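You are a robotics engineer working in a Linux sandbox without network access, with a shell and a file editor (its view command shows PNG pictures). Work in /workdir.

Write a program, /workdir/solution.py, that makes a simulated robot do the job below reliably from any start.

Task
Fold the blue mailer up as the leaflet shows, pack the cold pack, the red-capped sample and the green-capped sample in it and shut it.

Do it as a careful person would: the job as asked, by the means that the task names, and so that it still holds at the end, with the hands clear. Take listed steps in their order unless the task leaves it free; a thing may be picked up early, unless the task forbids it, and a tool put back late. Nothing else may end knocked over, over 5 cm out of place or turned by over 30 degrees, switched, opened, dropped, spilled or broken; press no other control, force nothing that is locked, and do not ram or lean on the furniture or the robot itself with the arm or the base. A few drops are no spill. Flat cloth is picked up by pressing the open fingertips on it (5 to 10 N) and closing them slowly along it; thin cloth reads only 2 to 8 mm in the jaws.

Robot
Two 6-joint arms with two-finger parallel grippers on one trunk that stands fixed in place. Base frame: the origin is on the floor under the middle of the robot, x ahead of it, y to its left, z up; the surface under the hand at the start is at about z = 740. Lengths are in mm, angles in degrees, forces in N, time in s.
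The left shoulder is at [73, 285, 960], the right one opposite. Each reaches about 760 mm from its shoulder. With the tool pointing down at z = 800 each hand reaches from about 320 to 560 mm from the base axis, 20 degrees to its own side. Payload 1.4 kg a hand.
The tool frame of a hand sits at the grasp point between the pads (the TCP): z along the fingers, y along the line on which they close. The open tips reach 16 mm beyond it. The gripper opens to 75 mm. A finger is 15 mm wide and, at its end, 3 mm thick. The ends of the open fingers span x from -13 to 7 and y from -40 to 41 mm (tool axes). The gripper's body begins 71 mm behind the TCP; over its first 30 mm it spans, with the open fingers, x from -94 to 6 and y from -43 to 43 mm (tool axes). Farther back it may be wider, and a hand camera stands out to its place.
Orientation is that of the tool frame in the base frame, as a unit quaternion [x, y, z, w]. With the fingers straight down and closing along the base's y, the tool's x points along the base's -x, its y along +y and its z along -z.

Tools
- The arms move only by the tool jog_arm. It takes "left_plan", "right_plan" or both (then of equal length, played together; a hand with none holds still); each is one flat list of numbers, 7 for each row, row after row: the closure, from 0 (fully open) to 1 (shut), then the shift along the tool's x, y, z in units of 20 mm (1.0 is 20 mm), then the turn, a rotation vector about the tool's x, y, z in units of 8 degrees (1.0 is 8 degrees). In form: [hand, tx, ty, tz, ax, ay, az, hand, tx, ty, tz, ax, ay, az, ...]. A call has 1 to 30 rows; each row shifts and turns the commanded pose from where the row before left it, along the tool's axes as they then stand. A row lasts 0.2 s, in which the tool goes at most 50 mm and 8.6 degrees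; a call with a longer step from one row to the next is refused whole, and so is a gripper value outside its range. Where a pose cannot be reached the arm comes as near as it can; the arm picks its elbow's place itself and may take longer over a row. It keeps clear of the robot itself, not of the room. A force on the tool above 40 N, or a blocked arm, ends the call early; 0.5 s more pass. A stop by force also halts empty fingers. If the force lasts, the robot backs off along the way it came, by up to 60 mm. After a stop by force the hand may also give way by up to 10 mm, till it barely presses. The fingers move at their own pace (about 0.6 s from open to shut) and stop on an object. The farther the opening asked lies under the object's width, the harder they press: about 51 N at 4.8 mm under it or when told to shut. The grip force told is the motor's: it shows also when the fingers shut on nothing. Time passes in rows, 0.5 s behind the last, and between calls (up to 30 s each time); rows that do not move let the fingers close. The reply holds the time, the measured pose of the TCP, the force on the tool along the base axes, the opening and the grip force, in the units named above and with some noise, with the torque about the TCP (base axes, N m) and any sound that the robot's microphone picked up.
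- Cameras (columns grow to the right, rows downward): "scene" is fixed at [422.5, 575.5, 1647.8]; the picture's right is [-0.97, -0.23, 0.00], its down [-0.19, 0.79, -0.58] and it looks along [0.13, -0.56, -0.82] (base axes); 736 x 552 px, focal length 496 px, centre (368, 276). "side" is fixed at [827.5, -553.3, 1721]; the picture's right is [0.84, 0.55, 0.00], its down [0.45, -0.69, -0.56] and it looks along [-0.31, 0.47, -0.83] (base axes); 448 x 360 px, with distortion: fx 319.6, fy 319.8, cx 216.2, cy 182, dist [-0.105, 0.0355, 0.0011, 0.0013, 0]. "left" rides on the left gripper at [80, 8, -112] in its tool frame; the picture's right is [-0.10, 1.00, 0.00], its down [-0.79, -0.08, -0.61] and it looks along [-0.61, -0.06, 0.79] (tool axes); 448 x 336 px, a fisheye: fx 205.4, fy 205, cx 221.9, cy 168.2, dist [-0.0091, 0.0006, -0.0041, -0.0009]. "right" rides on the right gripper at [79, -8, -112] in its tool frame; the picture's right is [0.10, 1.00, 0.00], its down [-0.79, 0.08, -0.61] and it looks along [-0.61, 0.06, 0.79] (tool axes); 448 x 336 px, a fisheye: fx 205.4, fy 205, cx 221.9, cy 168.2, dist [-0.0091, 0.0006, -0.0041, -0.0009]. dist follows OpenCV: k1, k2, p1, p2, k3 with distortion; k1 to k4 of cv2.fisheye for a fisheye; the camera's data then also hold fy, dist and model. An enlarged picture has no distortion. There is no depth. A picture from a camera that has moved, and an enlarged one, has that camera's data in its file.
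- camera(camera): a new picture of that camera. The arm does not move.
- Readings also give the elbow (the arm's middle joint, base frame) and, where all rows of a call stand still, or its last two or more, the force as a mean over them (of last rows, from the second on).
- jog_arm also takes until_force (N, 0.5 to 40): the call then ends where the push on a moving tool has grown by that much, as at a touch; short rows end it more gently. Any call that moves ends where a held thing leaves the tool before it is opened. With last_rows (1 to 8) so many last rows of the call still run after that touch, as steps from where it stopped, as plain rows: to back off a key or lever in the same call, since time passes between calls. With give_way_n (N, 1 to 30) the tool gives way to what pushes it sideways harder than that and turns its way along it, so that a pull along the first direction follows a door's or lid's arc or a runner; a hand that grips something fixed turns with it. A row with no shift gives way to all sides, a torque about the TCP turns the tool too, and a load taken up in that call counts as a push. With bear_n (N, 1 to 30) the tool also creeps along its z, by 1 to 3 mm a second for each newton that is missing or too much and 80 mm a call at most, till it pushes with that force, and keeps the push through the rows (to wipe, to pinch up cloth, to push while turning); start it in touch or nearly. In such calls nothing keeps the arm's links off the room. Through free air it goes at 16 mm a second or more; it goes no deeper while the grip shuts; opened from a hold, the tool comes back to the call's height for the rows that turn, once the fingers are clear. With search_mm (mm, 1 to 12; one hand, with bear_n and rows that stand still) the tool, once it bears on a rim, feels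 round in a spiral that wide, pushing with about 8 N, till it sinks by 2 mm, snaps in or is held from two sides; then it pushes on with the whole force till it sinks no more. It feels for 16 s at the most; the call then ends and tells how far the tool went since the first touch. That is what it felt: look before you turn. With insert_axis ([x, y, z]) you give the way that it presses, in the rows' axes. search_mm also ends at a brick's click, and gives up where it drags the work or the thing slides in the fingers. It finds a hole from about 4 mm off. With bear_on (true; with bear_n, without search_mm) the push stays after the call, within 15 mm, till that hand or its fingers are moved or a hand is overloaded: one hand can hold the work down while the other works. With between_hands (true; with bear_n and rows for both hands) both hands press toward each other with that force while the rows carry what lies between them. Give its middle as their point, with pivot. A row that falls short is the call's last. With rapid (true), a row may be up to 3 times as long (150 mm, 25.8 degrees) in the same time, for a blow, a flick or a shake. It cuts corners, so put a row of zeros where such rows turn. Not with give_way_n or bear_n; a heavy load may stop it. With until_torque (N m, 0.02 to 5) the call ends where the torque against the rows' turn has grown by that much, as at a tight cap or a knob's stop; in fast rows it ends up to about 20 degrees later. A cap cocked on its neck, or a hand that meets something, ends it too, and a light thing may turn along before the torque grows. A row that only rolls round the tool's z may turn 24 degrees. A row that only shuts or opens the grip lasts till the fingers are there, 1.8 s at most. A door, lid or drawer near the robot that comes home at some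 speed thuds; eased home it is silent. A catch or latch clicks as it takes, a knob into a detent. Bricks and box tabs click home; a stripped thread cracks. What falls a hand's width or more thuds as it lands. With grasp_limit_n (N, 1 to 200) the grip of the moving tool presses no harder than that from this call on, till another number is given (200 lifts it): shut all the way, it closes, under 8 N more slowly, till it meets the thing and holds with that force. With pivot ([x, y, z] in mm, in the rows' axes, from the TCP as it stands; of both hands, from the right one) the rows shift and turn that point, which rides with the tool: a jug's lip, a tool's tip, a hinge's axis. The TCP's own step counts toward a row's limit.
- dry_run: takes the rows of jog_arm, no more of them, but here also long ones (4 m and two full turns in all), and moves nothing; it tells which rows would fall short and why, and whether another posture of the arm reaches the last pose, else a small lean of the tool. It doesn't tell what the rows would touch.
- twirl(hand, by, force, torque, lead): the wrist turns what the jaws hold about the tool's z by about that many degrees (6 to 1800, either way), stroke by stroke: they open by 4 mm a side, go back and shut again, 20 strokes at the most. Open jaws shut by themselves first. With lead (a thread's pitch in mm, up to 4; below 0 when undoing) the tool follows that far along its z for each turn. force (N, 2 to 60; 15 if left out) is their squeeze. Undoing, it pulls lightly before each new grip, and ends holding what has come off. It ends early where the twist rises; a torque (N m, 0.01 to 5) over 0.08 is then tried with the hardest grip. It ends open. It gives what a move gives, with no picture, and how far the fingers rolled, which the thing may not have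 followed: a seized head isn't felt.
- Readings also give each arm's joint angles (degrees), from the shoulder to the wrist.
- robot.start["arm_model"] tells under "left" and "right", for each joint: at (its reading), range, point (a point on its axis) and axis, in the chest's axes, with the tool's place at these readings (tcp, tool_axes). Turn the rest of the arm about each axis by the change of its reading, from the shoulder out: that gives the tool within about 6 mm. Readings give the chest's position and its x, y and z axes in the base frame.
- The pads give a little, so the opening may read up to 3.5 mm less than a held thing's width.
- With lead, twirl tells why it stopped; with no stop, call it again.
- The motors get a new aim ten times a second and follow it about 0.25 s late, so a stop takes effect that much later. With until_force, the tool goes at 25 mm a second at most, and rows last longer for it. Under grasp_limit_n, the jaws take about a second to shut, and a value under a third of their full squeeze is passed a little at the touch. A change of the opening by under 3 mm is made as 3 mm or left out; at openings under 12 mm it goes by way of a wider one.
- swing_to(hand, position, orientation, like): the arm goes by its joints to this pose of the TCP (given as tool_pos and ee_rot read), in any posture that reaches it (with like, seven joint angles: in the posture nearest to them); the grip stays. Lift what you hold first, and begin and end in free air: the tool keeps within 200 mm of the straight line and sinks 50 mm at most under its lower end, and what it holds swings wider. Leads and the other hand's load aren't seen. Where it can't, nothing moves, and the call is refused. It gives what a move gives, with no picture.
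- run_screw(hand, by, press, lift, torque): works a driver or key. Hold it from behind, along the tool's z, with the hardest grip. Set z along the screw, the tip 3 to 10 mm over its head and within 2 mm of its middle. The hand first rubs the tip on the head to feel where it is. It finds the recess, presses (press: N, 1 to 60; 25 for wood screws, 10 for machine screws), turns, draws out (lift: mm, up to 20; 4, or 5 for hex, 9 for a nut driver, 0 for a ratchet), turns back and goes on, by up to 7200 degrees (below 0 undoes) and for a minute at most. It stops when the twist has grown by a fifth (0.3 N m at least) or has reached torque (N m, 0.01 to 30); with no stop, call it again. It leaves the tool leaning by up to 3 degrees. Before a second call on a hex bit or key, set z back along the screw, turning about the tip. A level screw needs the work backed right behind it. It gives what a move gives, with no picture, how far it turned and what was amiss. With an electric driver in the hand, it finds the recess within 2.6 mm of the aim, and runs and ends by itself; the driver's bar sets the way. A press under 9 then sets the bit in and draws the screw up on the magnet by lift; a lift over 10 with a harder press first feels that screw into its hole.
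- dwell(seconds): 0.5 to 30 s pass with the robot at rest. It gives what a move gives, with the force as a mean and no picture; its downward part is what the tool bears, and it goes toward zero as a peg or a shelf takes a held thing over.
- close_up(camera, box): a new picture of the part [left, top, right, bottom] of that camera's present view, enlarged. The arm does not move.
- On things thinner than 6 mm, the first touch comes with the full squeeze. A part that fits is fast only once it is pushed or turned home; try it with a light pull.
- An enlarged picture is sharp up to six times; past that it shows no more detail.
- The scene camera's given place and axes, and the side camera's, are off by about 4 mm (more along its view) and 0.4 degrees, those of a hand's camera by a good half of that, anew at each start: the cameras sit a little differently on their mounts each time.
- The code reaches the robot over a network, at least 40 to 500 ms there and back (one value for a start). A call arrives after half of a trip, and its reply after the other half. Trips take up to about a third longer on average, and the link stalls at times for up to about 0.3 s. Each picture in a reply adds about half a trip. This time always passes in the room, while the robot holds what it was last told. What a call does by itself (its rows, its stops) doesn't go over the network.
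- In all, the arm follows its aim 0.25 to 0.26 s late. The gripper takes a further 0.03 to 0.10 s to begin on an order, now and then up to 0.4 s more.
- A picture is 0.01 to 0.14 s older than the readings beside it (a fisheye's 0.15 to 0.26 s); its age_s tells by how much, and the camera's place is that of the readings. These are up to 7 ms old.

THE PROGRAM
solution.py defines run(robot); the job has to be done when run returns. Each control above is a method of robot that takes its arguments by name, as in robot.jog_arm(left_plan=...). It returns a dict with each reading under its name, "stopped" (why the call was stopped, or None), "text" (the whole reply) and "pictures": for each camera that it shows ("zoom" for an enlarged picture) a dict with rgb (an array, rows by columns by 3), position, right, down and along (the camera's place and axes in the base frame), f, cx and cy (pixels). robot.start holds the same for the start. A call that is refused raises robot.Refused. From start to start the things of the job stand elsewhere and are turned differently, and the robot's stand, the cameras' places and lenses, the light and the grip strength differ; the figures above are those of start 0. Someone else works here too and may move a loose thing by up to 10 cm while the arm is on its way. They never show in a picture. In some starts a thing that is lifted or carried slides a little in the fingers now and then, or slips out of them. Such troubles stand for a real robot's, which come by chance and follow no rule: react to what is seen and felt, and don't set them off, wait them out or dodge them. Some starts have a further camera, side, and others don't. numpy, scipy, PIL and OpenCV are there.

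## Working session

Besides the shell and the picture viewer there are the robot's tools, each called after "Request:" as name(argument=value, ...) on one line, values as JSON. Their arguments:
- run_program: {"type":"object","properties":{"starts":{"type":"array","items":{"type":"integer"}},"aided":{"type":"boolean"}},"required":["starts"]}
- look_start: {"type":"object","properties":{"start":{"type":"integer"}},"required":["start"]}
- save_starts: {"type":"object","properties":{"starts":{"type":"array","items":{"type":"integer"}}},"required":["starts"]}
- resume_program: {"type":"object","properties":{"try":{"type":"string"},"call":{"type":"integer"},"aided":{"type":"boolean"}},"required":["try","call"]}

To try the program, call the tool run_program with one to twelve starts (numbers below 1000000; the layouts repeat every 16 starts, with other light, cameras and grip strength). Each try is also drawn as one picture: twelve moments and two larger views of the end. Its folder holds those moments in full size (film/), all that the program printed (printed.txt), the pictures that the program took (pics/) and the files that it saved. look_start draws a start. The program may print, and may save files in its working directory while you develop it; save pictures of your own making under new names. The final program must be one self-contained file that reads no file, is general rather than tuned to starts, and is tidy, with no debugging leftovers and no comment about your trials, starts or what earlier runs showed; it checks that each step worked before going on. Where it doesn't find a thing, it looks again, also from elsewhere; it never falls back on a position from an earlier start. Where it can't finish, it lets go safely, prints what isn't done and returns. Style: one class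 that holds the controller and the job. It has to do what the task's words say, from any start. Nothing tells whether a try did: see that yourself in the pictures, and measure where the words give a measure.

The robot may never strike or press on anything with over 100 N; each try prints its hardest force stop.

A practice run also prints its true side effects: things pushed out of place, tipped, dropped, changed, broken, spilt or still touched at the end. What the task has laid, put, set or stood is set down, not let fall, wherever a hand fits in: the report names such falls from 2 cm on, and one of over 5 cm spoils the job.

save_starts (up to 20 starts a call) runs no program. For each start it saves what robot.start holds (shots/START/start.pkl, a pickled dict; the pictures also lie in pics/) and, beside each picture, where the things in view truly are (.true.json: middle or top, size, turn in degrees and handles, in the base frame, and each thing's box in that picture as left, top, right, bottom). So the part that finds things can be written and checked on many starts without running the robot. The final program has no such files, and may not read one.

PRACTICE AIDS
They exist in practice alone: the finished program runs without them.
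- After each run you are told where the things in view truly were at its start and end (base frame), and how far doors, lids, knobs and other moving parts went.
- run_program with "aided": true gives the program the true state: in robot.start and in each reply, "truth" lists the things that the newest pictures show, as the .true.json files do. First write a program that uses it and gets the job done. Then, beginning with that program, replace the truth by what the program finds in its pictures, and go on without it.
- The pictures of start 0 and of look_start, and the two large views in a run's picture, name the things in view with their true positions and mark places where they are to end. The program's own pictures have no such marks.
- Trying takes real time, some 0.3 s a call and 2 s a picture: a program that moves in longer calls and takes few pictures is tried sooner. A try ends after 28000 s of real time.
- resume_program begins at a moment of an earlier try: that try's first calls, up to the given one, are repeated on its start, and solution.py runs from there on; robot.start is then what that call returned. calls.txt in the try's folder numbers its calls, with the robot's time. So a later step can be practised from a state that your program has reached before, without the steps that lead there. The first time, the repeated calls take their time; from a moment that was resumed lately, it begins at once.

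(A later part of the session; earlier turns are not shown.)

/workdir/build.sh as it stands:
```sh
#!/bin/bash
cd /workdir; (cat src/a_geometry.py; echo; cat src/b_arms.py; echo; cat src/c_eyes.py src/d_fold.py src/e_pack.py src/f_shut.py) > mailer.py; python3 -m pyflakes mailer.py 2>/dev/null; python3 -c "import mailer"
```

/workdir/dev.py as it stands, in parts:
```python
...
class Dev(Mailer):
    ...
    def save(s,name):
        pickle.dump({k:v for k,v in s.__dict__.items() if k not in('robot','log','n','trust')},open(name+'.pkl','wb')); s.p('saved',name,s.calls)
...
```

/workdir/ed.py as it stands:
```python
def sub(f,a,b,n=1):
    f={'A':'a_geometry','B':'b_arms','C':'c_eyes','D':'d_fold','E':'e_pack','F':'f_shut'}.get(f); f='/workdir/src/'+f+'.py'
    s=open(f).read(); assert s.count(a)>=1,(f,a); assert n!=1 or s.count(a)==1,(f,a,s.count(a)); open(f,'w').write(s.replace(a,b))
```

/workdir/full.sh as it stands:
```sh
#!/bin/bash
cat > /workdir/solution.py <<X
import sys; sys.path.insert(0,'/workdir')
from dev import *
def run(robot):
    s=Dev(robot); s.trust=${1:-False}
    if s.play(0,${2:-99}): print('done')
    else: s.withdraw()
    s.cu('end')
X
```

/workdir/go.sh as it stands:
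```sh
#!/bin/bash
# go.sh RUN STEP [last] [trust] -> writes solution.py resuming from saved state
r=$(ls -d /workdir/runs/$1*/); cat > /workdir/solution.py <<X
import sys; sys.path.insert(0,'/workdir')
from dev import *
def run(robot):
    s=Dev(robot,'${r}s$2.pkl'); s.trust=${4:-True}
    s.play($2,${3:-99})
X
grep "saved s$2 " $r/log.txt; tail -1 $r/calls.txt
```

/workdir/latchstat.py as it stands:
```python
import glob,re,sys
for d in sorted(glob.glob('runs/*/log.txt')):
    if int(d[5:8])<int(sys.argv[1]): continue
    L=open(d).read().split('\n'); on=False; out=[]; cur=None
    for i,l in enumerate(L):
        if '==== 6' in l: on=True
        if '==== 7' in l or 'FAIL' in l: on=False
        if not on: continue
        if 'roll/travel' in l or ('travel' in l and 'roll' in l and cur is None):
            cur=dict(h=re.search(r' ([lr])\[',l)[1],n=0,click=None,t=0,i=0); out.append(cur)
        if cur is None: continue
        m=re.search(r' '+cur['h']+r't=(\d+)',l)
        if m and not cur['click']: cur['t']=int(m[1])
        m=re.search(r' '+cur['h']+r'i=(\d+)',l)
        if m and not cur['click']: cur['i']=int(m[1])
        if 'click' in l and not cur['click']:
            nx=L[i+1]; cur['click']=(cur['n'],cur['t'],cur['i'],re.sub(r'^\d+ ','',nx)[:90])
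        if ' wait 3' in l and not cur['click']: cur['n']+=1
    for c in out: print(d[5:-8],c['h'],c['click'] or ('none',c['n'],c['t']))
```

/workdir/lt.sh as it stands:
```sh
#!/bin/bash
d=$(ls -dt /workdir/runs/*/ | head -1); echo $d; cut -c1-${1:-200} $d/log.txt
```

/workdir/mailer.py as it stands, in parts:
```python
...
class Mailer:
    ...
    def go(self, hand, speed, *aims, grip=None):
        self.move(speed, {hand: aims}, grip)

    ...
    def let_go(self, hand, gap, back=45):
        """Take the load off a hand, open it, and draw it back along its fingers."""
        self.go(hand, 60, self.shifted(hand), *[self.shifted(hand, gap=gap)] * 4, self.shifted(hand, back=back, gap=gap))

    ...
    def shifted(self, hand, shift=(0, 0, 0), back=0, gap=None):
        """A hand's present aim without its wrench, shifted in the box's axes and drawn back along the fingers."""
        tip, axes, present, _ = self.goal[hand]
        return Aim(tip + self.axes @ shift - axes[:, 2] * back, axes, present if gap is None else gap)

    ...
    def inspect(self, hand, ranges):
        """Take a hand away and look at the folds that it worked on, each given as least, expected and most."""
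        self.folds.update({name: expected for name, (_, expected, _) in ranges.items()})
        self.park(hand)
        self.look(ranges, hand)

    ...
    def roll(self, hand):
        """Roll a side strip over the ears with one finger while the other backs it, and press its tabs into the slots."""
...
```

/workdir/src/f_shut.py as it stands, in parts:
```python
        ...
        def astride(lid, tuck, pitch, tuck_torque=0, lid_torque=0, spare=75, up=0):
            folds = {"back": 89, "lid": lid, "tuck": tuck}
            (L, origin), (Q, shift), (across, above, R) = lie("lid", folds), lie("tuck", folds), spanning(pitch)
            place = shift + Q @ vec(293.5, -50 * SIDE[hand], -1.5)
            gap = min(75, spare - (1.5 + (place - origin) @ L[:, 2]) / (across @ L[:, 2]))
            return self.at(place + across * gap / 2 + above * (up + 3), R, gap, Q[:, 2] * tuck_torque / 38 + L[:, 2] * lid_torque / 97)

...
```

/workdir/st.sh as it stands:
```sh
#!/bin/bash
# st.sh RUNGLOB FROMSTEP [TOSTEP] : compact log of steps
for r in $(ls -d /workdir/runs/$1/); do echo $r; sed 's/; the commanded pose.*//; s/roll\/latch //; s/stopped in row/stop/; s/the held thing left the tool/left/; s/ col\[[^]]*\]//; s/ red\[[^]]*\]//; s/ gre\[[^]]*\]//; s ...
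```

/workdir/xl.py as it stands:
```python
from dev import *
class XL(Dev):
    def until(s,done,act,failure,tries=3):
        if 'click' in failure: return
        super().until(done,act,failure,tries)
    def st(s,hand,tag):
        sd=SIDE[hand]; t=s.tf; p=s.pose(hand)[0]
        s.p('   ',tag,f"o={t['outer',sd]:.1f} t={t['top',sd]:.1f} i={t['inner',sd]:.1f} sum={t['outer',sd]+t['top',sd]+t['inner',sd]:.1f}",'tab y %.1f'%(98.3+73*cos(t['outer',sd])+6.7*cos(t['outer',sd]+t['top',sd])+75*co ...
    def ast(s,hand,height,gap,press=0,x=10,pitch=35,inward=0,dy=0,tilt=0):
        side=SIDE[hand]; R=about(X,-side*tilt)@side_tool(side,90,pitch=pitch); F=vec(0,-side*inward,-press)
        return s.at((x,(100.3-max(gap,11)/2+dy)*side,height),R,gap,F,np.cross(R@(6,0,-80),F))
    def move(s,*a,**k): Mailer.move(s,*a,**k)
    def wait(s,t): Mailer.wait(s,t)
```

```bash
cd /workdir; ./st.sh "112_start213" 6 6 | cut -c1-170 | head -120; grep gauge runs/112*/log.txt
```

```text
/workdir/runs/112_start213/
593 ==== 6 roll the inner walls
598 roll/travel l[11 208 60] e[1 1 -2] g30
601 roll_sides/roll l[10 96 97] e[0 -4 1] g60 F[-0 -2 -1] r[32 -92 53] e[-3 0 -2] g2 F[0 1 -5] lo=90 lt=11 li=29
607 roll_sides/roll l[11 80 22] e[1 1 2] g42 F[0 -2 -1] r[31 -92 53] e[-3 0 -2] g2 F[-0 2 -5] lt=13 li=134
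608 roll_sides/roll l[15 83 20] e[5 2 10] g42 lt=15 box[423 -59 741 3 0]
609 l[15 87 20] e[5 -0 10] g26 lt=32 li=131
611 l[16 93 19] e[6 -0 9] g14 lbe=90 lt=50 li=124
612 >> stop 1 (left hand): left
614 l[15 94 19] e[5 1 5] g14 F[0 0 -8] r[33 -92 53] e[-1 -0 -2] g2 F[-0 2 -5] lt=53 li=122
614 l[15 94 19] e[5 1 5] g14 F[0 0 -8]
614 l[15 96 18] e[5 1 4] g9 F[0 0 -8] lt=58
616 l[15 95 18] e[5 1 4] g10 F[0 0 -8] li=119
617 l[13 98 15] e[3 3 1] g10 F[0 0 -20] N[2 -0 22] lt=64 li=114
620 wait 2 [10.1 2.0] lt=68 li=111
621 l[13 95 15] e[3 2 1] g14 F[0 0 -20] N[-1 3 21] lt=70 li=105
624 wait 2 [14.3 2.0]
626 l[15 95 16] e[5 2 2] g14 F[0 0 -8]
626 l[14 96 16] e[4 1 2] g9 F[0 0 -8] li=109
628 l[14 97 17] e[4 2 3] g9 F[0 0 -8]
630 l[8 101 9] e[-2 7 -5] g11 F[0 0 -26] N[-0 1 26]
632 wait 2 [11.1 2.0]
633 l[9 99 11] e[-1 5 -3] g14 F[0 0 -26] N[-2 3 26]
636 wait 2 [14.2 2.0]
638 l[14 95 16] e[4 2 2] g14 F[0 0 -8]
639 l[13 97 16] e[3 2 2] g9 F[0 0 -8]
641 l[13 96 16] e[3 1 2] g10 F[0 0 -8] lt=69
643 l[7 102 8] e[-3 7 -6] g10 F[0 0 -31] N[0 0 32]
646 wait 2 [10.3 2.0]
647 l[8 101 7] e[-2 7 -7] g14 F[0 0 -31] N[-2 3 31]
650 wait 2 [14.5 2.0]
653 l[15 95 17] e[5 1 3] g14
654 l[16 89 18] e[6 2 8] g26 lt=60 li=106
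655 l[15 95 17] e[5 2 7] g13 lt=65 li=112
657 l[14 95 17] e[4 2 3] g13 F[0 0 -8]
658 l[14 97 16] e[4 2 2] g9 F[0 0 -8] lt=71 li=109
659 l[14 96 16] e[4 1 2] g11 F[0 0 -8] lt=69
661 l[13 98 15] e[3 3 1] g11 F[0 0 -20] N[1 0 22]
663 wait 2 [10.6 2.0]
665 l[12 96 14] e[2 3 0] g14 F[0 0 -20] N[-3 2 22]
667 wait 2 [13.7 2.0]
669 l[13 96 15] e[3 2 1] g14 F[0 0 -8]
670 l[13 96 16] e[3 1 2] g9 F[0 0 -8] li=111
671 l[14 96 16] e[4 2 2] g10 F[0 0 -8] box[423 -57 741 3 0]
673 >> heard: click, click
673 l[10 101 11] e[-0 6 -3] g10 F[0 0 -26] N[2 -0 26] lt=84 li=96
676 wait 2 [9.5 2.0] lt=86 li=94
677 l[10 98 9] e[-0 5 -5] g14 F[0 0 -26] N[-2 2 26] lt=90 li=90
679 wait 2 [14.6 2.0]
680 l[7 101 5] e[-3 7 -9] g14 F[0 0 -31] N[1 0 30]
683 wait 2 [14.5 2.0]
686 l[14 95 15] e[4 1 1] g14
687 roll_sides l[14 97 16] e[4 3 2] g9
690 roll_sides/let_go r[0 -91 84] e[-0 1 -0] g44
694 LOOK roll_sides [0.89] d[-1.3 1.3] 0.3 B 87/88
698 roll/travel r[9 -206 60] e[-1 0 -2] g30
702 roll_sides/roll r[7 -97 94] e[-3 3 -2] g61 F[-0 2 -1] l[14 84 17] e[1 -7 3] g9 F[-0 -1 0] li=92 rfe=90 ro=90 rt=13 ri=36 box[418 -69 744 2 1]
708 roll_sides/roll r[8 -83 21] e[-2 -4 1] g41 F[0 2 -1] l[14 89 16] e[2 -3 2] g9 F[-0 -2 0] lt=88 rt=21 ri=128 box[420 -63 742 2 0]
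709 roll_sides/roll r[13 -84 19] e[3 -4 9] g41
710 r[15 -89 20] e[5 -2 10] g26 rt=30 ri=132 box[421 -61 742 3 0]
711 r[16 -95 19] e[6 -1 9] g14 rt=48 ri=126
712 >> stop 1 (right hand): left
714 l[15 92 16] e[3 0 2] g9 F[-0 -2 0] r[16 -95 18] e[6 -2 4] g13 F[0 0 -8] rt=53 ri=123
714 r[16 -95 18] e[6 -2 4] g13 F[0 0 -8]
715 r[15 -97 17] e[5 -3 3] g9 F[0 0 -8] rt=59 ri=121
716 r[15 -98 17] e[5 -3 3] g10 F[0 0 -8] ri=119
718 r[10 -99 13] e[0 -4 -1] g10 F[0 0 -20] N[3 2 18] rt=62 ri=117
720 wait 2 [8.7 10.1] rt=66 ri=113
722 r[12 -97 13] e[2 -4 -1] g14 F[0 0 -20] N[-1 -0 19] rt=70 ri=106
724 wait 2 [8.7 14.2]
726 r[14 -97 16] e[4 -4 2] g14 F[0 0 -8]
727 r[14 -99 16] e[4 -4 2] g9 F[0 0 -8] ri=110
728 r[14 -99 16] e[4 -4 2] g11 F[0 0 -8] box[420 -63 742 3 0]
731 r[7 -100 9] e[-3 -5 -5] g11 F[0 0 -26] N[2 1 25]
733 wait 2 [8.7 10.8]
735 r[7 -99 8] e[-3 -6 -6] g14 F[0 0 -26] N[1 -1 25]
737 wait 2 [8.7 13.9]
739 r[13 -98 16] e[3 -4 2] g14 F[0 0 -8]
741 r[13 -99 16] e[3 -5 2] g9 F[0 0 -8]
742 r[12 -98 16] e[2 -3 2] g10 F[0 0 -8]
745 r[5 -101 6] e[-5 -6 -8] g10 F[0 0 -31] N[2 1 27]
747 wait 2 [8.7 10.3]
748 r[5 -100 6] e[-5 -7 -8] g14 F[0 0 -31] N[3 -0 30]
751 wait 2 [8.7 14.4]
754 r[13 -98 17] e[3 -4 3] g14 rt=67 ri=108
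755 r[14 -93 17] e[4 -5 7] g26 rt=63 ri=103
756 r[15 -97 18] e[5 -4 8] g12 rt=66 ri=111
758 r[15 -98 17] e[5 -5 3] g12 F[0 0 -8]
759 r[15 -99 17] e[5 -5 3] g9 F[0 0 -8] rt=69
760 r[15 -99 17] e[5 -4 3] g10 F[0 0 -8]
762 r[10 -99 12] e[-0 -4 -2] g10 F[0 0 -20] N[0 -0 22]
764 wait 2 [8.7 10.5]
766 r[11 -98 13] e[1 -5 -1] g15 F[0 0 -20] N[-1 -2 22]
768 wait 2 [8.7 14.6]
770 r[13 -98 15] e[3 -4 1] g15 F[0 0 -8]
771 r[14 -99 16] e[4 -5 2] g9 F[0 0 -8]
772 r[13 -98 16] e[3 -3 2] g11 F[0 0 -8]
774 r[6 -100 8] e[-4 -5 -6] g11 F[0 0 -26] N[1 -0 24] ri=109
777 wait 2 [8.7 10.9]
778 r[7 -100 9] e[-3 -6 -5] g14 F[0 0 -26] N[0 -1 24]
780 wait 2 [8.7 13.9]
782 r[13 -99 16] e[3 -6 2] g14 F[0 0 -8]
784 r[13 -100 16] e[3 -5 2] g9 F[0 0 -8] ri=111
785 r[13 -100 16] e[3 -5 2] g10 F[0 0 -8]
788 >> heard: click, click
788 r[5 -103 5] e[-5 -8 -9] g10 F[0 0 -31] N[1 2 26] rt=81 ri=99
790 wait 2 [8.7 9.6] rt=84 ri=96
792 r[4 -101 3] e[-6 -8 -11] g14 F[0 0 -31] N[2 0 25] rt=91 ri=89 box[418 -65 742 4 0]
794 wait 2 [8.7 13.6]
797 r[13 -99 15] e[3 -6 1] g14
801 roll_sides/let_go l[-51 92 103] e[-1 0 -1] g30 lt=87
805 roll_sides/let_go r[-53 -95 103] e[-0 -1 -1] g30
811 LOOK roll_sides [0.91] d[-1.1 -0.1] 0.3 F 89/89? B 90/89?
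811 saved s7 398
runs/112_start213/log.txt:117 gauge [ -3.3 -10.4   0. ] -1.6
runs/112_start217/log.txt:127 gauge [-4.3 11.9  0. ] 1.9
runs/112_start225/log.txt:128 gauge [ 2.8 12.3  0. ] 2.1
runs/112_start227/log.txt:116 gauge [ 2.4 -4.   0. ] -0.7
runs/112_start228/log.txt:128 gauge [ -1.9 -10.1   0. ] -1.6
runs/112_start231/log.txt:113 gauge [  1.  -10.2   0. ] -0.9
runs/112_start232/log.txt:128 gauge [-20.1  -3.4   0. ] -0.8
runs/112_start233/log.txt:134 gauge [-4.8 11.4  0. ] 1.7
```

```bash
cd /workdir; sed -i "s/' wait 3' in l/' wait ' in l/" latchstat.py; python3 latchstat.py 112 | cut -c1-32 | paste - - ; grep "saved s6" runs/112_start213/log.txt; cat > solution.py <<'E'
import sys; sys.path.insert(0,'/workdir')
from xl import *
def run(robot):
    s=XL(robot,'/workdir/runs/112_start213/s6.pkl')
    for h in (s.far,s.near):
        s.roll(h)
        for gap in (26,14): s.go(h,30,s.ast(h,10,gap),grip=200); s.st(h,f'gap {gap}')
        s.save('a'+h)
        for press,snug in ((22,9.7),(26,9.2),(31,10.1),(26,9.7),(31,9.2)):
            for gap,force in ((14,8),(snug,8),(snug,press),(14,press)):
                s.go(h,30,s.ast(h,14,gap,force)); s.st(h,f'p{force} g{gap}')
                if force>8: s.wait(2); s.st(h,'wait')
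            if 'click' in s.sounds: break
        s.go(h,30,s.ast(h,14,14))
        if h==s.far:
            s.go(s.far, 30, s.shifted(s.far, gap=0), grip=25); s.let_go(s.near, 44); s.inspect(s.near, {"back": (78, 87, 93)})
E
```

```text
112_start213 l (8, 69, 111, 'rol	112_start213 r (10, 69, 111, 'ro
112_start217 r (1, 75, 105, 'rol	112_start217 l (0, 72, 108, 'rol
112_start225 r (4, 69, 110, 'rol	112_start225 l (10, 77, 102, 'ro
112_start227 l (1, 72, 108, 'rol	112_start227 r (6, 70, 109, 'rol
112_start228 r (4, 74, 106, 'rol	112_start228 l (0, 90, 75, 'roll
112_start231 r (4, 69, 111, 'rol	112_start231 l (0, 72, 108, 'rol
112_start232 r (2, 68, 111, 'rol	112_start232 l (0, 73, 107, 'rol
112_start233 r (4, 73, 107, 'rol	112_start233 l (0, 73, 107, 'rol
593 saved s6 286
```

Request:
resume_program(try="112_start213", call=286, aided=true)

```text
start 213: the program ran to its end; ended at 681 s after 41 calls; force stops 0; side effects: lab box right side is still touched; lab box left side is still touched; lab box left inner is still touched; lab box right roll is still touched; picture: runs/113_start213/film.png
truly, at the start (base frame, mm): blue mailer middle [388.0, -52.0, 741.0], turned -95.0 degrees; cold pack middle [427.0, 362.0, 748.0], turned -68.0 degrees; blue mailer inside top [392.0, -52.0, 743.0], turned -95.0 degrees; red-capped sample middle [342.0, -449.0, 748.0], turned -66.0 degrees; green-capped sample middle [481.0, -410.0, 748.0], turned -57.0 degrees; blue mailer right inner wall middle [368.0, -265.0, 741.0], turned to 0.0 degrees (shut 90.0, open 0.0); blue mailer left front ear middle [303.0, 79.0, 741.0], turned to -0.0 degrees (shut 90.0, open 0.0); blue mailer front wall middle [291.0, -43.0, 741.0], turned to 0.0 degrees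 (shut 90.0, open 0.0); blue mailer right wall top middle [372.0, -226.0, 741.0], turned to 0.0 degrees (shut 90.0, open 0.0); blue mailer right outer wall middle [375.0, -186.0, 741.0], turned to 0.0 degrees (shut 90.0, open 0.0); blue mailer right front ear middle [280.0, -165.0, 741.0], turned to -0.0 degrees (shut 90.0, open 0.0); blue mailer left outer wall middle [401.0, 82.0, 741.0], turned to 0.0 degrees (shut 90.0, open 0.0); blue mailer left wall top middle [404.0, 122.0, 741.0], turned to 0.0 degrees (shut 90.0, open 0.0); blue mailer right back ear middle [473.0, -183.0, 741.0], turned to 0.0 degrees (shut 90.0, open 0.0); blue mailer left inner wall middle [408.0, 161.0, 741.0], turned to 0.0 degrees (shut 90.0, open 0.0); blue mailer left back ear middle [496.0, 61.0, 741.0], turned to 0.0 degrees (shut 90.0, open 0.0)
truly, at the end (base frame, mm): blue mailer middle [420.0, -63.0, 742.0], turned -87.0 degrees; cold pack middle [427.0, 362.0, 748.0], turned -68.0 degrees; blue mailer inside top [424.0, -63.0, 743.0], turned -87.0 degrees; red-capped sample middle [342.0, -449.0, 748.0], turned -66.0 degrees; green-capped sample middle [481.0, -410.0, 748.0], turned -57.0 degrees; blue mailer left outer wall middle [415.0, 35.0, 779.0], turned to 89.7 degrees (shut 90.0, open 0.0); blue mailer left inner wall middle [415.0, 29.0, 779.0], turned to 91.9 degrees (shut 90.0, open 0.0); blue mailer right inner wall middle [426.0, -155.0, 780.0], turned to 98.8 degrees (shut 90.0, open 0.0); blue mailer right outer wall middle [426.0, -161.0, 778.0], turned to 89.7 degrees (shut 90.0, open 0.0); blue mailer right back ear middle [460.0, -156.0, 777.0], turned to 89.6 degrees (shut 90.0, open 0.0); blue mailer left back ear middle [449.0, 34.0, 778.0], turned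 to 89.6 degrees (shut 90.0, open 0.0); blue mailer left front ear middle [381.0, 30.0, 778.0], turned to 89.6 degrees (shut 90.0, open 0.0); blue mailer right front ear middle [392.0, -160.0, 777.0], turned to 89.6 degrees (shut 90.0, open 0.0); blue mailer left wall top middle [415.0, 32.0, 815.0], turned to 88.5 degrees (shut 90.0, open 0.0); blue mailer right wall top middle [426.0, -158.0, 815.0], turned to 81.3 degrees (shut 90.0, open 0.0); blue mailer back wall middle [482.0, -59.0, 778.0], turned to 89.1 degrees (shut 90.0, open 0.0)
truly, parts that move: blue mailer right inner wall turns from 90 (shut) to 0 (open) degrees: 0 at the start, -2 to 131.9 on the way, 98.8 at the end; blue mailer left front ear turns from 90 (shut) to 0 (open) degrees: -0 at the start, -19.2 to 157.9 on the way, 89.6 at the end; blue mailer front wall turns from 90 (shut) to 0 (open) degrees: 0 at the start, 0 to 143.5 on the way, 88 at the end; blue mailer right wall top turns from 90 (shut) to 0 (open) degrees: 0 at the start, -1.4 to 81.4 on the way, 81.3 at the end; blue mailer right outer wall turns from 90 (shut) to 0 (open) degrees: 0 at the start, 0 to 90.4 on the way, 89.7 at the end; blue mailer right front ear turns from 90 (shut) to 0 (open) degrees: -0 at the start, -22.2 to 157.1 on the way, 89.6 at the end; blue mailer left outer wall turns from 90 (shut) to 0 (open) degrees: 0 at the start, 0 to 90.4 on the way, 89.7 at the end; blue mailer left wall top turns from 90 (shut) to 0 (open) degrees: 0 at the start, -0.6 to 90 on the way, 88.5 at the end
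```

```bash
cd /workdir; ./lt.sh 150
```

```text
/workdir/runs/113_start213/
609     gap 26 o=90.3 t=31.9 i=130.6 sum=252.8 tab y 72.2 z 8.5 [1 -2 5] [0.30 0.24 0.19] [15.4 86.8 20.0] g26.4 
610 >> stopped in row 1 (left hand): the held thing left the tool; the commanded pose is now the measured one
612     gap 14 o=90.2 t=55.9 i=118.8 sum=264.9 tab y 85.8 z 3.5 [-1 2 7] [0.03 0.16 0.04] [16.3 93.5 19.0] g14.2 
612 saved aleft 293
614     p8 g14 o=90.2 t=56.0 i=119.0 sum=265.2 tab y 86.2 z 3.5 [4 -1 11] [0.09 0.58 -0.01] [15.8 93.7 18.6] g14.0 
615     p8 g9.7 o=90.3 t=60.2 i=119.5 sum=270.0 tab y 92.1 z 2.8 [3 -3 9] [0.31 0.40 0.09] [15.2 96.0 17.6] g9.0 
617     p22 g9.7 o=90.1 t=65.8 i=114.0 sum=269.9 tab y 91.9 z 2.2 [-0 -0 23] [0.15 0.82 0.04] [12.2 98.9 14.4] g9.2 
619     wait o=90.0 t=68.8 i=111.2 sum=270.0 tab y 92.1 z 1.9 [1 -0 23] [0.25 0.81 0.14] [12.0 99.1 14.1] g9.2 
620     p22 g14 o=90.3 t=69.2 i=106.8 sum=266.3 tab y 86.8 z 2.0 [-1 3 23] [-0.26 0.83 -0.01] [13.3 96.1 14.6] g12.9 
623     wait o=90.3 t=69.0 i=107.2 sum=266.5 tab y 87.1 z 2.0 [-3 5 24] [-0.33 0.73 -0.03] [13.4 96.0 14.6] g12.6 
625     p8 g14 o=90.2 t=68.9 i=108.5 sum=267.6 tab y 88.6 z 2.0 [0 2 7] [0.01 0.23 0.03] [15.2 95.5 16.0] g12.2 
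627 >> stopped in row 1 (left hand): the held thing left the tool; the commanded pose is now the measured one
628     p8 g9.2 o=90.0 t=69.0 i=111.0 sum=270.0 tab y 92.0 z 1.9 [4 -2 11] [0.15 0.53 0.03] [16.0 96.6 17.3] g9.2 
630 >> heard: click, click
630     p26 g9.2 o=89.7 t=80.5 i=99.8 sum=270.0 tab y 92.1 z 0.6 [2 1 25] [0.03 1.04 0.02] [10.7 101.3 9.7] g9.4 heard: click, click
633     wait o=89.7 t=80.9 i=99.4 sum=270.0 tab y 92.1 z 0.6 [2 1 27] [-0.05 0.98 -0.01] [10.7 101.3 9.8] g9.4 heard: click, click
634     p26 g14 o=89.6 t=87.1 i=93.2 sum=269.9 tab y 92.0 z -0.1 [0 2 25] [0.15 0.89 0.20] [11.7 98.2 10.3] g14.3 heard: click, click
637     wait o=89.6 t=90.0 i=90.4 sum=270.0 tab y 92.1 z -0.5 [-1 2 26] [0.00 0.88 0.16] [11.6 98.2 10.2] g14.4 heard: click, click
648 LOOK  [0.89] d[-0.7 1.5] 0.2 B 88/88
664     gap 26 o=90.4 t=30.9 i=131.9 sum=253.2 tab y 72.6 z 8.4 [2 2 4] [-0.41 0.49 -0.33] [13.0 -89.1 19.2] g26.4 
665     gap 14 o=90.4 t=48.6 i=125.1 sum=264.1 tab y 85.0 z 4.3 [2 0 2] [0.02 0.07 -0.08] [13.8 -94.1 18.5] g14.6 
665 saved aright 318
667 >> stopped in row 4 (right hand): the held thing left the tool; the commanded pose is now the measured one
668     p8 g14 o=90.3 t=52.0 i=122.8 sum=265.1 tab y 86.2 z 3.9 [-1 -0 11] [-0.14 0.32 -0.09] [14.1 -95.1 17.5] g13.9 
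669     p8 g9.7 o=90.4 t=55.6 i=122.1 sum=268.1 tab y 89.7 z 3.3 [0 2 8] [-0.12 0.19 -0.18] [13.9 -96.4 17.2] g10.7 
671 >> stopped in row 4 (right hand): the held thing left the tool; the commanded pose is now the measured one
673     p22 g9.7 o=90.0 t=68.1 i=111.7 sum=269.8 tab y 91.8 z 2.0 [3 1 21] [-0.42 0.86 -0.19] [9.4 -98.7 11.7] g9.6 
676     wait o=89.9 t=74.0 i=106.1 sum=270.0 tab y 92.0 z 1.4 [2 -0 20] [-0.37 0.83 -0.23] [9.2 -98.8 11.1] g9.5 
676 >> heard: click, click
676     p22 g14 o=89.7 t=80.6 i=98.8 sum=269.1 tab y 90.9 z 0.6 [2 1 21] [-0.26 0.90 -0.13] [8.7 -98.3 10.1] g13.4 heard: click, click
679     wait o=89.7 t=81.4 i=98.8 sum=269.9 tab y 91.9 z 0.5 [0 1 20] [-0.16 0.84 -0.13] [8.5 -98.3 10.0] g13.5 heard: click, click
```

```bash
cd /workdir; python3 - <<'E'
from ed import sub
sub('D','''            for gap in (26, 14):
                self.go(hand, 30, astride(10, gap), grip=200)
            for press, snug in ((20, 10.2), (26, 10.6), (31, 10)):
                if "click" not in self.sounds:
                    for gap, force in ((14, 8), (7, 8), (snug, 8), (snug, press)):
                        self.go(hand, 30, astride(14, gap, force))
                    self.wait(2)
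                self.go(hand, 30, astride(14, 14, press))
                self.wait(2)
            self.go(hand, 30, astride(14, 14))
''','''            for gap in (26, 14):
                self.go(hand, 30, astride(10, gap), grip=200)
            for snug, press in ((9.6, 26), (9.1, 31), (10.1, 31)):
                for gap, force in ((14, 8), (snug, 8), (snug, press), (14, press), (snug - 1, press), (14, press)):
                    if "click" not in self.sounds:
                        self.go(hand, 30, astride(14, gap, force))
                        self.wait(2.5 if force == press else .5)
            self.go(hand, 30, astride(14, 14, 26), astride(14, 14, 31))
            self.wait(2)
            self.go(hand, 30, astride(14, 14))
''')
sub('D','''latch, "an inner wall does not click into its slots", 6)''','''latch, "an inner wall does not click into its slots", 4)''')
E
./build.sh; for n in 225 227 228 231 233; do grep -H "saved s6" runs/112_start$n/log.txt; done; ./go.sh 112_start225 6 6 False
```

```text
runs/112_start225/log.txt:624 saved s6 271
runs/112_start227/log.txt:573 saved s6 272
runs/112_start228/log.txt:630 saved s6 272
runs/112_start231/log.txt:566 saved s6 277
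runs/112_start233/log.txt:649 saved s6 274
624 saved s6 271
513 1147.5 s close_up
```

```bash
cd /workdir; ./full.sh
```

```text
(no output)
```

Request:
run_program(starts=[240,242,246,250,251,252,253,254,255,241,245,244], aided=true)

```text
start 240: the program ran to its end; ended at 980 s after 468 calls; force stops 0; side effects: none; picture: runs/114_start240/film.png
truly, at the start (base frame, mm): blue mailer middle [435.0, -135.0, 741.0], turned -94.0 degrees; cold pack middle [475.0, 343.0, 748.0], turned 33.0 degrees; blue mailer inside top [439.0, -135.0, 743.0], turned -94.0 degrees; red-capped sample middle [439.0, -497.0, 748.0], turned 157.0 degrees; green-capped sample middle [550.0, -421.0, 748.0], turned 62.0 degrees; blue mailer left front ear middle [347.0, -6.0, 741.0], turned to -0.0 degrees (shut 90.0, open 0.0); blue mailer front wall middle [337.0, -128.0, 741.0], turned to 0.0 degrees (shut 90.0, open 0.0); blue mailer left outer wall middle [444.0, 0.0, 741.0], turned to 0.0 degrees (shut 90.0, open 0.0); blue mailer left wall top middle [447.0, 40.0, 741.0], turned to 0.0 degrees (shut 90.0, open 0.0); blue mailer left inner wall middle [450.0, 79.0, 741.0], turned to 0.0 degrees (shut 90.0, open 0.0); blue mailer left back ear middle [540.0, -19.0, 741.0], turned to 0.0 degrees (shut 90.0, open 0.0); blue mailer right inner wall middle [420.0, -348.0, 741.0], turned to 0.0 degrees (shut 90.0, open 0.0); blue mailer right front ear middle [330.0, -250.0, 741.0], turned to -0.0 degrees (shut 90.0, open 0.0); blue mailer right wall top middle [423.0, -309.0, 741.0], turned to 0.0 degrees (shut 90.0, open 0.0); blue mailer back wall middle [533.0, -141.0, 741.0], turned to -0.0 degrees (shut 90.0, open 0.0); blue mailer right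 outer wall middle [425.0, -269.0, 741.0], turned to 0.0 degrees (shut 90.0, open 0.0)
truly, at the end (base frame, mm): blue mailer middle [449.0, -20.0, 741.0], turned -90.0 degrees; cold pack middle [451.0, 35.0, 751.0], turned -3.0 degrees; blue mailer inside top [453.0, -20.0, 743.0], turned -90.0 degrees; red-capped sample middle [448.0, -81.0, 751.0], turned -175.0 degrees; green-capped sample middle [444.0, -25.0, 751.0], turned 1.0 degrees; blue mailer right wall top middle [449.0, -115.0, 814.0], turned to 91.4 degrees (shut 90.0, open 0.0); blue mailer left wall top middle [448.0, 75.0, 815.0], turned to 87.3 degrees (shut 90.0, open 0.0); blue mailer right outer wall middle [449.0, -119.0, 778.0], turned to 89.6 degrees (shut 90.0, open 0.0); blue mailer left outer wall middle [448.0, 78.0, 778.0], turned to 89.7 degrees (shut 90.0, open 0.0); blue mailer right front ear middle [415.0, -115.0, 777.0], turned to 89.5 degrees (shut 90.0, open 0.0); blue mailer left front ear middle [414.0, 75.0, 777.0], turned to 89.6 degrees (shut 90.0, open 0.0); blue mailer right inner wall middle [449.0, -111.0, 778.0], turned to 88.1 degrees (shut 90.0, open 0.0); blue mailer right lid wing middle [451.0, -107.0, 785.0], turned to 89.1 degrees (shut 90.0, open 0.0); blue mailer right back ear middle [482.0, -115.0, 776.0], turned to 89.6 degrees (shut 90.0, open 0.0); blue mailer left inner wall middle [448.0, 72.0, 779.0], turned to 93.0 degrees (shut 90.0, open 0.0); blue mailer left lid wing middle [450.0, 68.0, 785.0], turned to 88.3 degrees (shut 90.0, open 0.0)
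truly, parts that move: blue mailer left front ear turns from 90 (shut) to 0 (open) degrees: -0 at the start, -21.6 to 159.3 on the way, 89.6 at the end; blue mailer front wall turns from 90 (shut) to 0 (open) degrees: 0 at the start, 0 to 144.4 on the way, 89.4 at the end; blue mailer left outer wall turns from 90 (shut) to 0 (open) degrees: 0 at the start, 0 to 90.4 on the way, 89.7 at the end; blue mailer left wall top turns from 90 (shut) to 0 (open) degrees: 0 at the start, -0.3 to 90.5 on the way, 87.3 at the end; blue mailer left inner wall turns from 90 (shut) to 0 (open) degrees: 0 at the start, -1.2 to 134.6 on the way, 93 at the end; blue mailer left back ear turns from 90 (shut) to 0 (open) degrees: 0 at the start, 0 to 156.7 on the way, 89.6 at the end; blue mailer right inner wall turns from 90 (shut) to 0 (open) degrees: 0 at the start, -2.9 to 101.3 on the way, 88.1 at the end; blue mailer right front ear turns from 90 (shut) to 0 (open) degrees: -0 at the start, -24.4 to 158.7 on the way, 89.5 at the end
done

start 242: the program ran to its end; ended at 1190 s after 498 calls; force stops 1, the hardest at 40 N; side effects: none; picture: runs/114_start242/film.png
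truly, at the start (base frame, mm): blue mailer middle [335.0, -49.0, 741.0], turned -90.0 degrees; cold pack middle [362.0, 420.0, 748.0], turned 158.0 degrees; blue mailer inside top [339.0, -49.0, 743.0], turned -90.0 degrees; red-capped sample middle [276.0, -379.0, 748.0], turned 153.0 degrees; green-capped sample middle [388.0, -424.0, 748.0], turned -179.0 degrees; blue mailer left front ear middle [239.0, 74.0, 741.0], turned to -0.0 degrees (shut 90.0, open 0.0); blue mailer left outer wall middle [336.0, 86.0, 741.0], turned to 0.0 degrees (shut 90.0, open 0.0); blue mailer left wall top middle [336.0, 126.0, 741.0], turned to 0.0 degrees (shut 90.0, open 0.0); blue mailer front wall middle [237.0, -48.0, 741.0], turned to 0.0 degrees (shut 90.0, open 0.0); blue mailer right wall top middle [334.0, -224.0, 741.0], turned to 0.0 degrees (shut 90.0, open 0.0); blue mailer right inner wall middle [333.0, -263.0, 741.0], turned to 0.0 degrees (shut 90.0, open 0.0); blue mailer right outer wall middle [334.0, -184.0, 741.0], turned to 0.0 degrees (shut 90.0, open 0.0); blue mailer left inner wall middle [337.0, 165.0, 741.0], turned to 0.0 degrees (shut 90.0, open 0.0); blue mailer right front ear middle [237.0, -171.0, 741.0], turned to -0.0 degrees (shut 90.0, open 0.0); blue mailer left back ear middle [433.0, 73.0, 741.0], turned to 0.0 degrees (shut 90.0, open 0.0); blue mailer right back ear middle [431.0, -172.0, 741.0], turned to 0.0 degrees (shut 90.0, open 0.0)
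truly, at the end (base frame, mm): blue mailer middle [419.0, -36.0, 741.0], turned -107.0 degrees; cold pack middle [438.0, 19.0, 751.0], turned 164.0 degrees; blue mailer inside top [423.0, -37.0, 743.0], turned -107.0 degrees; red-capped sample middle [405.0, -82.0, 751.0], turned 174.0 degrees; green-capped sample middle [411.0, -28.0, 751.0], turned 164.0 degrees; blue mailer right lid wing middle [406.0, -126.0, 861.0], turned to 81.6 degrees (shut 90.0, open 0.0); blue mailer right wall top middle [392.0, -127.0, 815.0], turned to 90.1 degrees (shut 90.0, open 0.0); blue mailer left lid wing middle [458.0, 48.0, 861.0], turned to 82.1 degrees (shut 90.0, open 0.0); blue mailer left wall top middle [447.0, 56.0, 815.0], turned to 85.2 degrees (shut 90.0, open 0.0); blue mailer right back ear middle [424.0, -136.0, 776.0], turned to 89.6 degrees (shut 90.0, open 0.0); blue mailer left front ear middle [414.0, 65.0, 777.0], turned to 89.6 degrees (shut 90.0, open 0.0); blue mailer right outer wall middle [391.0, -130.0, 778.0], turned to 89.6 degrees (shut 90.0, open 0.0); blue mailer left outer wall middle [448.0, 59.0, 778.0], turned to 89.6 degrees (shut 90.0, open 0.0); blue mailer right inner wall middle [393.0, -123.0, 779.0], turned to 89.3 degrees (shut 90.0, open 0.0); blue mailer left inner wall middle [446.0, 52.0, 779.0], turned to 94.2 degrees (shut 90.0, open 0.0); blue mailer right front ear middle [359.0, -117.0, 777.0], turned to 89.5 degrees (shut 90.0, open 0.0)
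truly, parts that move: blue mailer left front ear turns from 90 (shut) to 0 (open) degrees: -0 at the start, -17.9 to 160 on the way, 89.6 at the end; blue mailer left outer wall turns from 90 (shut) to 0 (open) degrees: 0 at the start, 0 to 90.4 on the way, 89.6 at the end; blue mailer left wall top turns from 90 (shut) to 0 (open) degrees: 0 at the start, 0 to 88.7 on the way, 85.2 at the end; blue mailer front wall turns from 90 (shut) to 0 (open) degrees: 0 at the start, 0 to 143.1 on the way, 89.5 at the end; blue mailer right wall top turns from 90 (shut) to 0 (open) degrees: 0 at the start, -0.6 to 99.5 on the way, 90.1 at the end; blue mailer right inner wall turns from 90 (shut) to 0 (open) degrees: 0 at the start, -1.7 to 101.5 on the way, 89.3 at the end; blue mailer right outer wall turns from 90 (shut) to 0 (open) degrees: 0 at the start, 0 to 90.3 on the way, 89.6 at the end; blue mailer left inner wall turns from 90 (shut) to 0 (open) degrees: 0 at the start, -1.8 to 133.7 on the way, 94.2 at the end
FAIL 9 the left hand cannot reach [415.  61. 840.]

start 246: the program ran to its end; ended at 1102 s after 478 calls; force stops 0; side effects: none; picture: runs/114_start246/film.png
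truly, at the start (base frame, mm): blue mailer middle [399.0, 61.0, 741.0], turned -90.0 degrees; cold pack middle [406.0, 515.0, 748.0], turned 102.0 degrees; blue mailer inside top [403.0, 61.0, 743.0], turned -90.0 degrees; red-capped sample middle [334.0, -288.0, 748.0], turned -31.0 degrees; green-capped sample middle [502.0, -273.0, 748.0], turned -165.0 degrees; blue mailer left front ear middle [302.0, 184.0, 741.0], turned to -0.0 degrees (shut 90.0, open 0.0); blue mailer right front ear middle [302.0, -62.0, 741.0], turned to -0.0 degrees (shut 90.0, open 0.0); blue mailer front wall middle [301.0, 61.0, 741.0], turned to 0.0 degrees (shut 90.0, open 0.0); blue mailer left outer wall middle [399.0, 196.0, 741.0], turned to 0.0 degrees (shut 90.0, open 0.0); blue mailer left wall top middle [399.0, 236.0, 741.0], turned to 0.0 degrees (shut 90.0, open 0.0); blue mailer right outer wall middle [399.0, -74.0, 741.0], turned to 0.0 degrees (shut 90.0, open 0.0); blue mailer right wall top middle [399.0, -114.0, 741.0], turned to 0.0 degrees (shut 90.0, open 0.0); blue mailer right inner wall middle [399.0, -153.0, 741.0], turned to 0.0 degrees (shut 90.0, open 0.0); blue mailer left inner wall middle [399.0, 275.0, 741.0], turned to 0.0 degrees (shut 90.0, open 0.0); blue mailer left back ear middle [496.0, 184.0, 741.0], turned to 0.0 degrees (shut 90.0, open 0.0); blue mailer back wall middle [497.0, 61.0, 741.0], turned to -0.0 degrees (shut 90.0, open 0.0)
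truly, at the end (base frame, mm): blue mailer middle [448.0, -31.0, 741.0], turned -93.0 degrees; cold pack middle [453.0, 27.0, 751.0], turned -6.0 degrees; blue mailer inside top [452.0, -31.0, 743.0], turned -93.0 degrees; blue mailer right wall top middle [443.0, -126.0, 815.0], turned to 86.2 degrees (shut 90.0, open 0.0); blue mailer left wall top middle [453.0, 65.0, 814.0], turned to 90.9 degrees (shut 90.0, open 0.0); blue mailer right outer wall middle [443.0, -129.0, 778.0], turned to 89.6 degrees (shut 90.0, open 0.0); blue mailer left outer wall middle [453.0, 68.0, 778.0], turned to 89.6 degrees (shut 90.0, open 0.0); blue mailer left front ear middle [419.0, 66.0, 777.0], turned to 89.5 degrees (shut 90.0, open 0.0); blue mailer right inner wall middle [443.0, -122.0, 779.0], turned to 93.4 degrees (shut 90.0, open 0.0); blue mailer right back ear middle [476.0, -127.0, 776.0], turned to 89.6 degrees (shut 90.0, open 0.0); blue mailer right front ear middle [409.0, -124.0, 777.0], turned to 89.6 degrees (shut 90.0, open 0.0); blue mailer right lid wing middle [445.0, -118.0, 785.0], turned to 89.0 degrees (shut 90.0, open 0.0); blue mailer left inner wall middle [453.0, 61.0, 778.0], turned to 88.6 degrees (shut 90.0, open 0.0); blue mailer left lid wing middle [454.0, 57.0, 785.0], turned to 89.1 degrees (shut 90.0, open 0.0); blue mailer left back ear middle [486.0, 63.0, 776.0], turned to 89.6 degrees (shut 90.0, open 0.0); blue mailer lid middle [449.0, -31.0, 812.0], turned to 91.5 degrees (shut 90.0, open 0.0)
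truly, parts that move: blue mailer left front ear turns from 90 (shut) to 0 (open) degrees: -0 at the start, -21.3 to 157 on the way, 89.5 at the end; blue mailer right front ear turns from 90 (shut) to 0 (open) degrees: -0 at the start, -18 to 158.3 on the way, 89.6 at the end; blue mailer front wall turns from 90 (shut) to 0 (open) degrees: 0 at the start, 0 to 143.2 on the way, 89.4 at the end; blue mailer left outer wall turns from 90 (shut) to 0 (open) degrees: 0 at the start, 0 to 90.3 on the way, 89.6 at the end; blue mailer left wall top turns from 90 (shut) to 0 (open) degrees: 0 at the start, 0 to 99.6 on the way, 90.9 at the end; blue mailer right outer wall turns from 90 (shut) to 0 (open) degrees: 0 at the start, 0 to 90.4 on the way, 89.6 at the end; blue mailer right wall top turns from 90 (shut) to 0 (open) degrees: 0 at the start, 0 to 90.1 on the way, 86.2 at the end; blue mailer right inner wall turns from 90 (shut) to 0 (open) degrees: 0 at the start, -0.7 to 133.6 on the way, 93.4 at the end
done

start 250: the program ran to its end; ended at 1099 s after 482 calls; force stops 0; side effects: none; picture: runs/114_start250/film.png
truly, at the start (base frame, mm): blue mailer middle [349.0, 61.0, 741.0], turned -90.0 degrees; cold pack middle [339.0, 470.0, 748.0], turned 175.0 degrees; blue mailer inside top [353.0, 61.0, 743.0], turned -90.0 degrees; red-capped sample middle [285.0, -261.0, 748.0], turned -137.0 degrees; green-capped sample middle [402.0, -340.0, 748.0], turned -95.0 degrees; blue mailer right inner wall middle [349.0, -153.0, 741.0], turned to 0.0 degrees (shut 90.0, open 0.0); blue mailer right wall top middle [349.0, -114.0, 741.0], turned to 0.0 degrees (shut 90.0, open 0.0); blue mailer left front ear middle [252.0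, 184.0, 741.0], turned to -0.0 degrees (shut 90.0, open 0.0); blue mailer left outer wall middle [349.0, 196.0, 741.0], turned to 0.0 degrees (shut 90.0, open 0.0); blue mailer right outer wall middle [349.0, -74.0, 741.0], turned to 0.0 degrees (shut 90.0, open 0.0); blue mailer right front ear middle [252.0, -62.0, 741.0], turned to -0.0 degrees (shut 90.0, open 0.0); blue mailer front wall middle [251.0, 61.0, 741.0], turned to 0.0 degrees (shut 90.0, open 0.0); blue mailer left wall top middle [349.0, 236.0, 741.0], turned to 0.0 degrees (shut 90.0, open 0.0); blue mailer left inner wall middle [349.0, 275.0, 741.0], turned to 0.0 degrees (shut 90.0, open 0.0); blue mailer left back ear middle [446.0, 184.0, 741.0], turned to 0.0 degrees (shut 90.0, open 0.0); blue mailer right back ear middle [446.0, -61.0, 741.0], turned to 0.0 degrees (shut 90.0, open 0.0)
truly, at the end (base frame, mm): blue mailer middle [460.0, -16.0, 741.0], turned -88.0 degrees; cold pack middle [459.0, 40.0, 751.0], turned -179.0 degrees; blue mailer inside top [464.0, -16.0, 743.0], turned -88.0 degrees; red-capped sample middle [460.0, -74.0, 751.0], turned -177.0 degrees; blue mailer right wall top middle [463.0, -111.0, 815.0], turned to 87.4 degrees (shut 90.0, open 0.0); blue mailer left wall top middle [457.0, 79.0, 814.0], turned to 91.7 degrees (shut 90.0, open 0.0); blue mailer right outer wall middle [463.0, -115.0, 778.0], turned to 89.7 degrees (shut 90.0, open 0.0); blue mailer left outer wall middle [457.0, 82.0, 778.0], turned to 89.7 degrees (shut 90.0, open 0.0); blue mailer right front ear middle [429.0, -112.0, 777.0], turned to 89.6 degrees (shut 90.0, open 0.0); blue mailer right inner wall middle [463.0, -108.0, 779.0], turned to 92.6 degrees (shut 90.0, open 0.0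); blue mailer right lid wing middle [465.0, -104.0, 785.0], turned to 88.6 degrees (shut 90.0, open 0.0); blue mailer right back ear middle [496.0, -110.0, 776.0], turned to 89.6 degrees (shut 90.0, open 0.0); blue mailer left front ear middle [423.0, 78.0, 777.0], turned to 89.6 degrees (shut 90.0, open 0.0); blue mailer left inner wall middle [457.0, 75.0, 778.0], turned to 88.5 degrees (shut 90.0, open 0.0); blue mailer left lid wing middle [459.0, 71.0, 785.0], turned to 88.4 degrees (shut 90.0, open 0.0); blue mailer left back ear middle [491.0, 80.0, 776.0], turned to 89.6 degrees (shut 90.0, open 0.0)
truly, parts that move: blue mailer right inner wall turns from 90 (shut) to 0 (open) degrees: 0 at the start, -2.2 to 132.7 on the way, 92.6 at the end; blue mailer right wall top turns from 90 (shut) to 0 (open) degrees: 0 at the start, 0 to 91.6 on the way, 87.4 at the end; blue mailer left front ear turns from 90 (shut) to 0 (open) degrees: -0 at the start, -25.4 to 152.3 on the way, 89.6 at the end; blue mailer left outer wall turns from 90 (shut) to 0 (open) degrees: 0 at the start, 0 to 90.3 on the way, 89.7 at the end; blue mailer right outer wall turns from 90 (shut) to 0 (open) degrees: 0 at the start, 0 to 90.4 on the way, 89.7 at the end; blue mailer right front ear turns from 90 (shut) to 0 (open) degrees: -0 at the start, -22.7 to 160.2 on the way, 89.6 at the end; blue mailer front wall turns from 90 (shut) to 0 (open) degrees: 0 at the start, 0 to 144.8 on the way, 89.4 at the end; blue mailer left wall top turns from 90 (shut) to 0 (open) degrees: 0 at the start, -1.9 to 95.4 on the way, 91.7 at the end
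done

start 251: the program ran to its end; ended at 1010 s after 481 calls; force stops 0; side effects: none; picture: runs/114_start251/film.png
truly, at the start (base frame, mm): blue mailer middle [389.0, -4.0, 741.0], turned -93.0 degrees; cold pack middle [373.0, 462.0, 748.0], turned 162.0 degrees; blue mailer inside top [393.0, -4.0, 743.0], turned -93.0 degrees; red-capped sample middle [359.0, -371.0, 748.0], turned 47.0 degrees; green-capped sample middle [477.0, -298.0, 748.0], turned 70.0 degrees; blue mailer right front ear middle [285.0, -120.0, 741.0], turned to -0.0 degrees (shut 90.0, open 0.0); blue mailer front wall middle [292.0, 2.0, 741.0], turned to 0.0 degrees (shut 90.0, open 0.0); blue mailer left front ear middle [300.0, 125.0, 741.0], turned to -0.0 degrees (shut 90.0, open 0.0); blue mailer right wall top middle [379.0, -178.0, 741.0], turned to 0.0 degrees (shut 90.0, open 0.0); blue mailer right outer wall middle [381.0, -138.0, 741.0], turned to 0.0 degrees (shut 90.0, open 0.0); blue mailer right inner wall middle [376.0, -217.0, 741.0], turned to 0.0 degrees (shut 90.0, open 0.0); blue mailer left outer wall middle [397.0, 131.0, 741.0], turned to 0.0 degrees (shut 90.0, open 0.0); blue mailer left wall top middle [400.0, 171.0, 741.0], turned to 0.0 degrees (shut 90.0, open 0.0); blue mailer right back ear middle [478.0, -132.0, 741.0], turned to 0.0 degrees (shut 90.0, open 0.0); blue mailer left inner wall middle [402.0, 210.0, 741.0], turned to 0.0 degrees (shut 90.0, open 0.0); blue mailer left back ear middle [493.0, 113.0, 741.0], turned to 0.0 degrees (shut 90.0, open 0.0)
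truly, at the end (base frame, mm): blue mailer middle [439.0, -23.0, 741.0], turned -92.0 degrees; cold pack middle [444.0, 35.0, 751.0], turned 175.0 degrees; blue mailer inside top [443.0, -23.0, 743.0], turned -92.0 degrees; red-capped sample middle [435.0, -81.0, 751.0], turned 0.0 degrees; green-capped sample middle [433.0, -25.0, 751.0], turned -2.0 degrees; blue mailer left wall top middle [442.0, 72.0, 815.0], turned to 90.3 degrees (shut 90.0, open 0.0); blue mailer right wall top middle [435.0, -118.0, 815.0], turned to 86.4 degrees (shut 90.0, open 0.0); blue mailer left outer wall middle [442.0, 76.0, 778.0], turned to 89.6 degrees (shut 90.0, open 0.0); blue mailer right outer wall middle [435.0, -121.0, 778.0], turned to 89.6 degrees (shut 90.0, open 0.0); blue mailer left front ear middle [408.0, 73.0, 777.0], turned to 89.5 degrees (shut 90.0, open 0.0); blue mailer left inner wall middle [442.0, 68.0, 778.0], turned to 89.2 degrees (shut 90.0, open 0.0); blue mailer left lid wing middle [444.0, 64.0, 785.0], turned to 89.1 degrees (shut 90.0, open 0.0); blue mailer right back ear middle [468.0, -119.0, 776.0], turned to 89.6 degrees (shut 90.0, open 0.0); blue mailer right inner wall middle [435.0, -114.0, 779.0], turned to 93.1 degrees (shut 90.0, open 0.0); blue mailer right lid wing middle [437.0, -110.0, 785.0], turned to 89.0 degrees (shut 90.0, open 0.0); blue mailer right front ear middle [401.0, -117.0, 777.0], turned to 89.6 degrees (shut 90.0, open 0.0)
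truly, parts that move: blue mailer right front ear turns from 90 (shut) to 0 (open) degrees: -0 at the start, -23.3 to 160.4 on the way, 89.6 at the end; blue mailer front wall turns from 90 (shut) to 0 (open) degrees: 0 at the start, 0 to 145.1 on the way, 89.4 at the end; blue mailer left front ear turns from 90 (shut) to 0 (open) degrees: -0 at the start, -26 to 155.7 on the way, 89.5 at the end; blue mailer right wall top turns from 90 (shut) to 0 (open) degrees: 0 at the start, -0.9 to 90 on the way, 86.4 at the end; blue mailer right outer wall turns from 90 (shut) to 0 (open) degrees: 0 at the start, 0 to 90.4 on the way, 89.6 at the end; blue mailer right inner wall turns from 90 (shut) to 0 (open) degrees: 0 at the start, -0.5 to 136.1 on the way, 93.1 at the end; blue mailer left outer wall turns from 90 (shut) to 0 (open) degrees: 0 at the start, 0 to 90.3 on the way, 89.6 at the end; blue mailer left wall top turns from 90 (shut) to 0 (open) degrees: 0 at the start, -0.4 to 99.5 on the way, 90.3 at the end
done

start 252: the program ran to its end; ended at 1005 s after 480 calls; force stops 0; side effects: none; picture: runs/114_start252/film.png
truly, at the start (base frame, mm): blue mailer middle [349.0, -89.0, 741.0], turned -90.0 degrees; cold pack middle [356.0, 345.0, 748.0], turned 66.0 degrees; blue mailer inside top [353.0, -89.0, 743.0], turned -90.0 degrees; red-capped sample middle [306.0, -451.0, 748.0], turned 17.0 degrees; green-capped sample middle [457.0, -411.0, 748.0], turned -46.0 degrees; blue mailer left front ear middle [252.0, 34.0, 741.0], turned to -0.0 degrees (shut 90.0, open 0.0); blue mailer right inner wall middle [349.0, -303.0, 741.0], turned to 0.0 degrees (shut 90.0, open 0.0); blue mailer right wall top middle [349.0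, -264.0, 741.0], turned to 0.0 degrees (shut 90.0, open 0.0); blue mailer left outer wall middle [349.0, 46.0, 741.0], turned to 0.0 degrees (shut 90.0, open 0.0); blue mailer right outer wall middle [349.0, -224.0, 741.0], turned to 0.0 degrees (shut 90.0, open 0.0); blue mailer left wall top middle [349.0, 86.0, 741.0], turned to 0.0 degrees (shut 90.0, open 0.0); blue mailer left inner wall middle [349.0, 125.0, 741.0], turned to 0.0 degrees (shut 90.0, open 0.0); blue mailer right front ear middle [252.0, -212.0, 741.0], turned to -0.0 degrees (shut 90.0, open 0.0); blue mailer front wall middle [251.0, -89.0, 741.0], turned to 0.0 degrees (shut 90.0, open 0.0); blue mailer right back ear middle [446.0, -212.0, 741.0], turned to 0.0 degrees (shut 90.0, open 0.0); blue mailer left back ear middle [446.0, 34.0, 741.0], turned to 0.0 degrees (shut 90.0, open 0.0)
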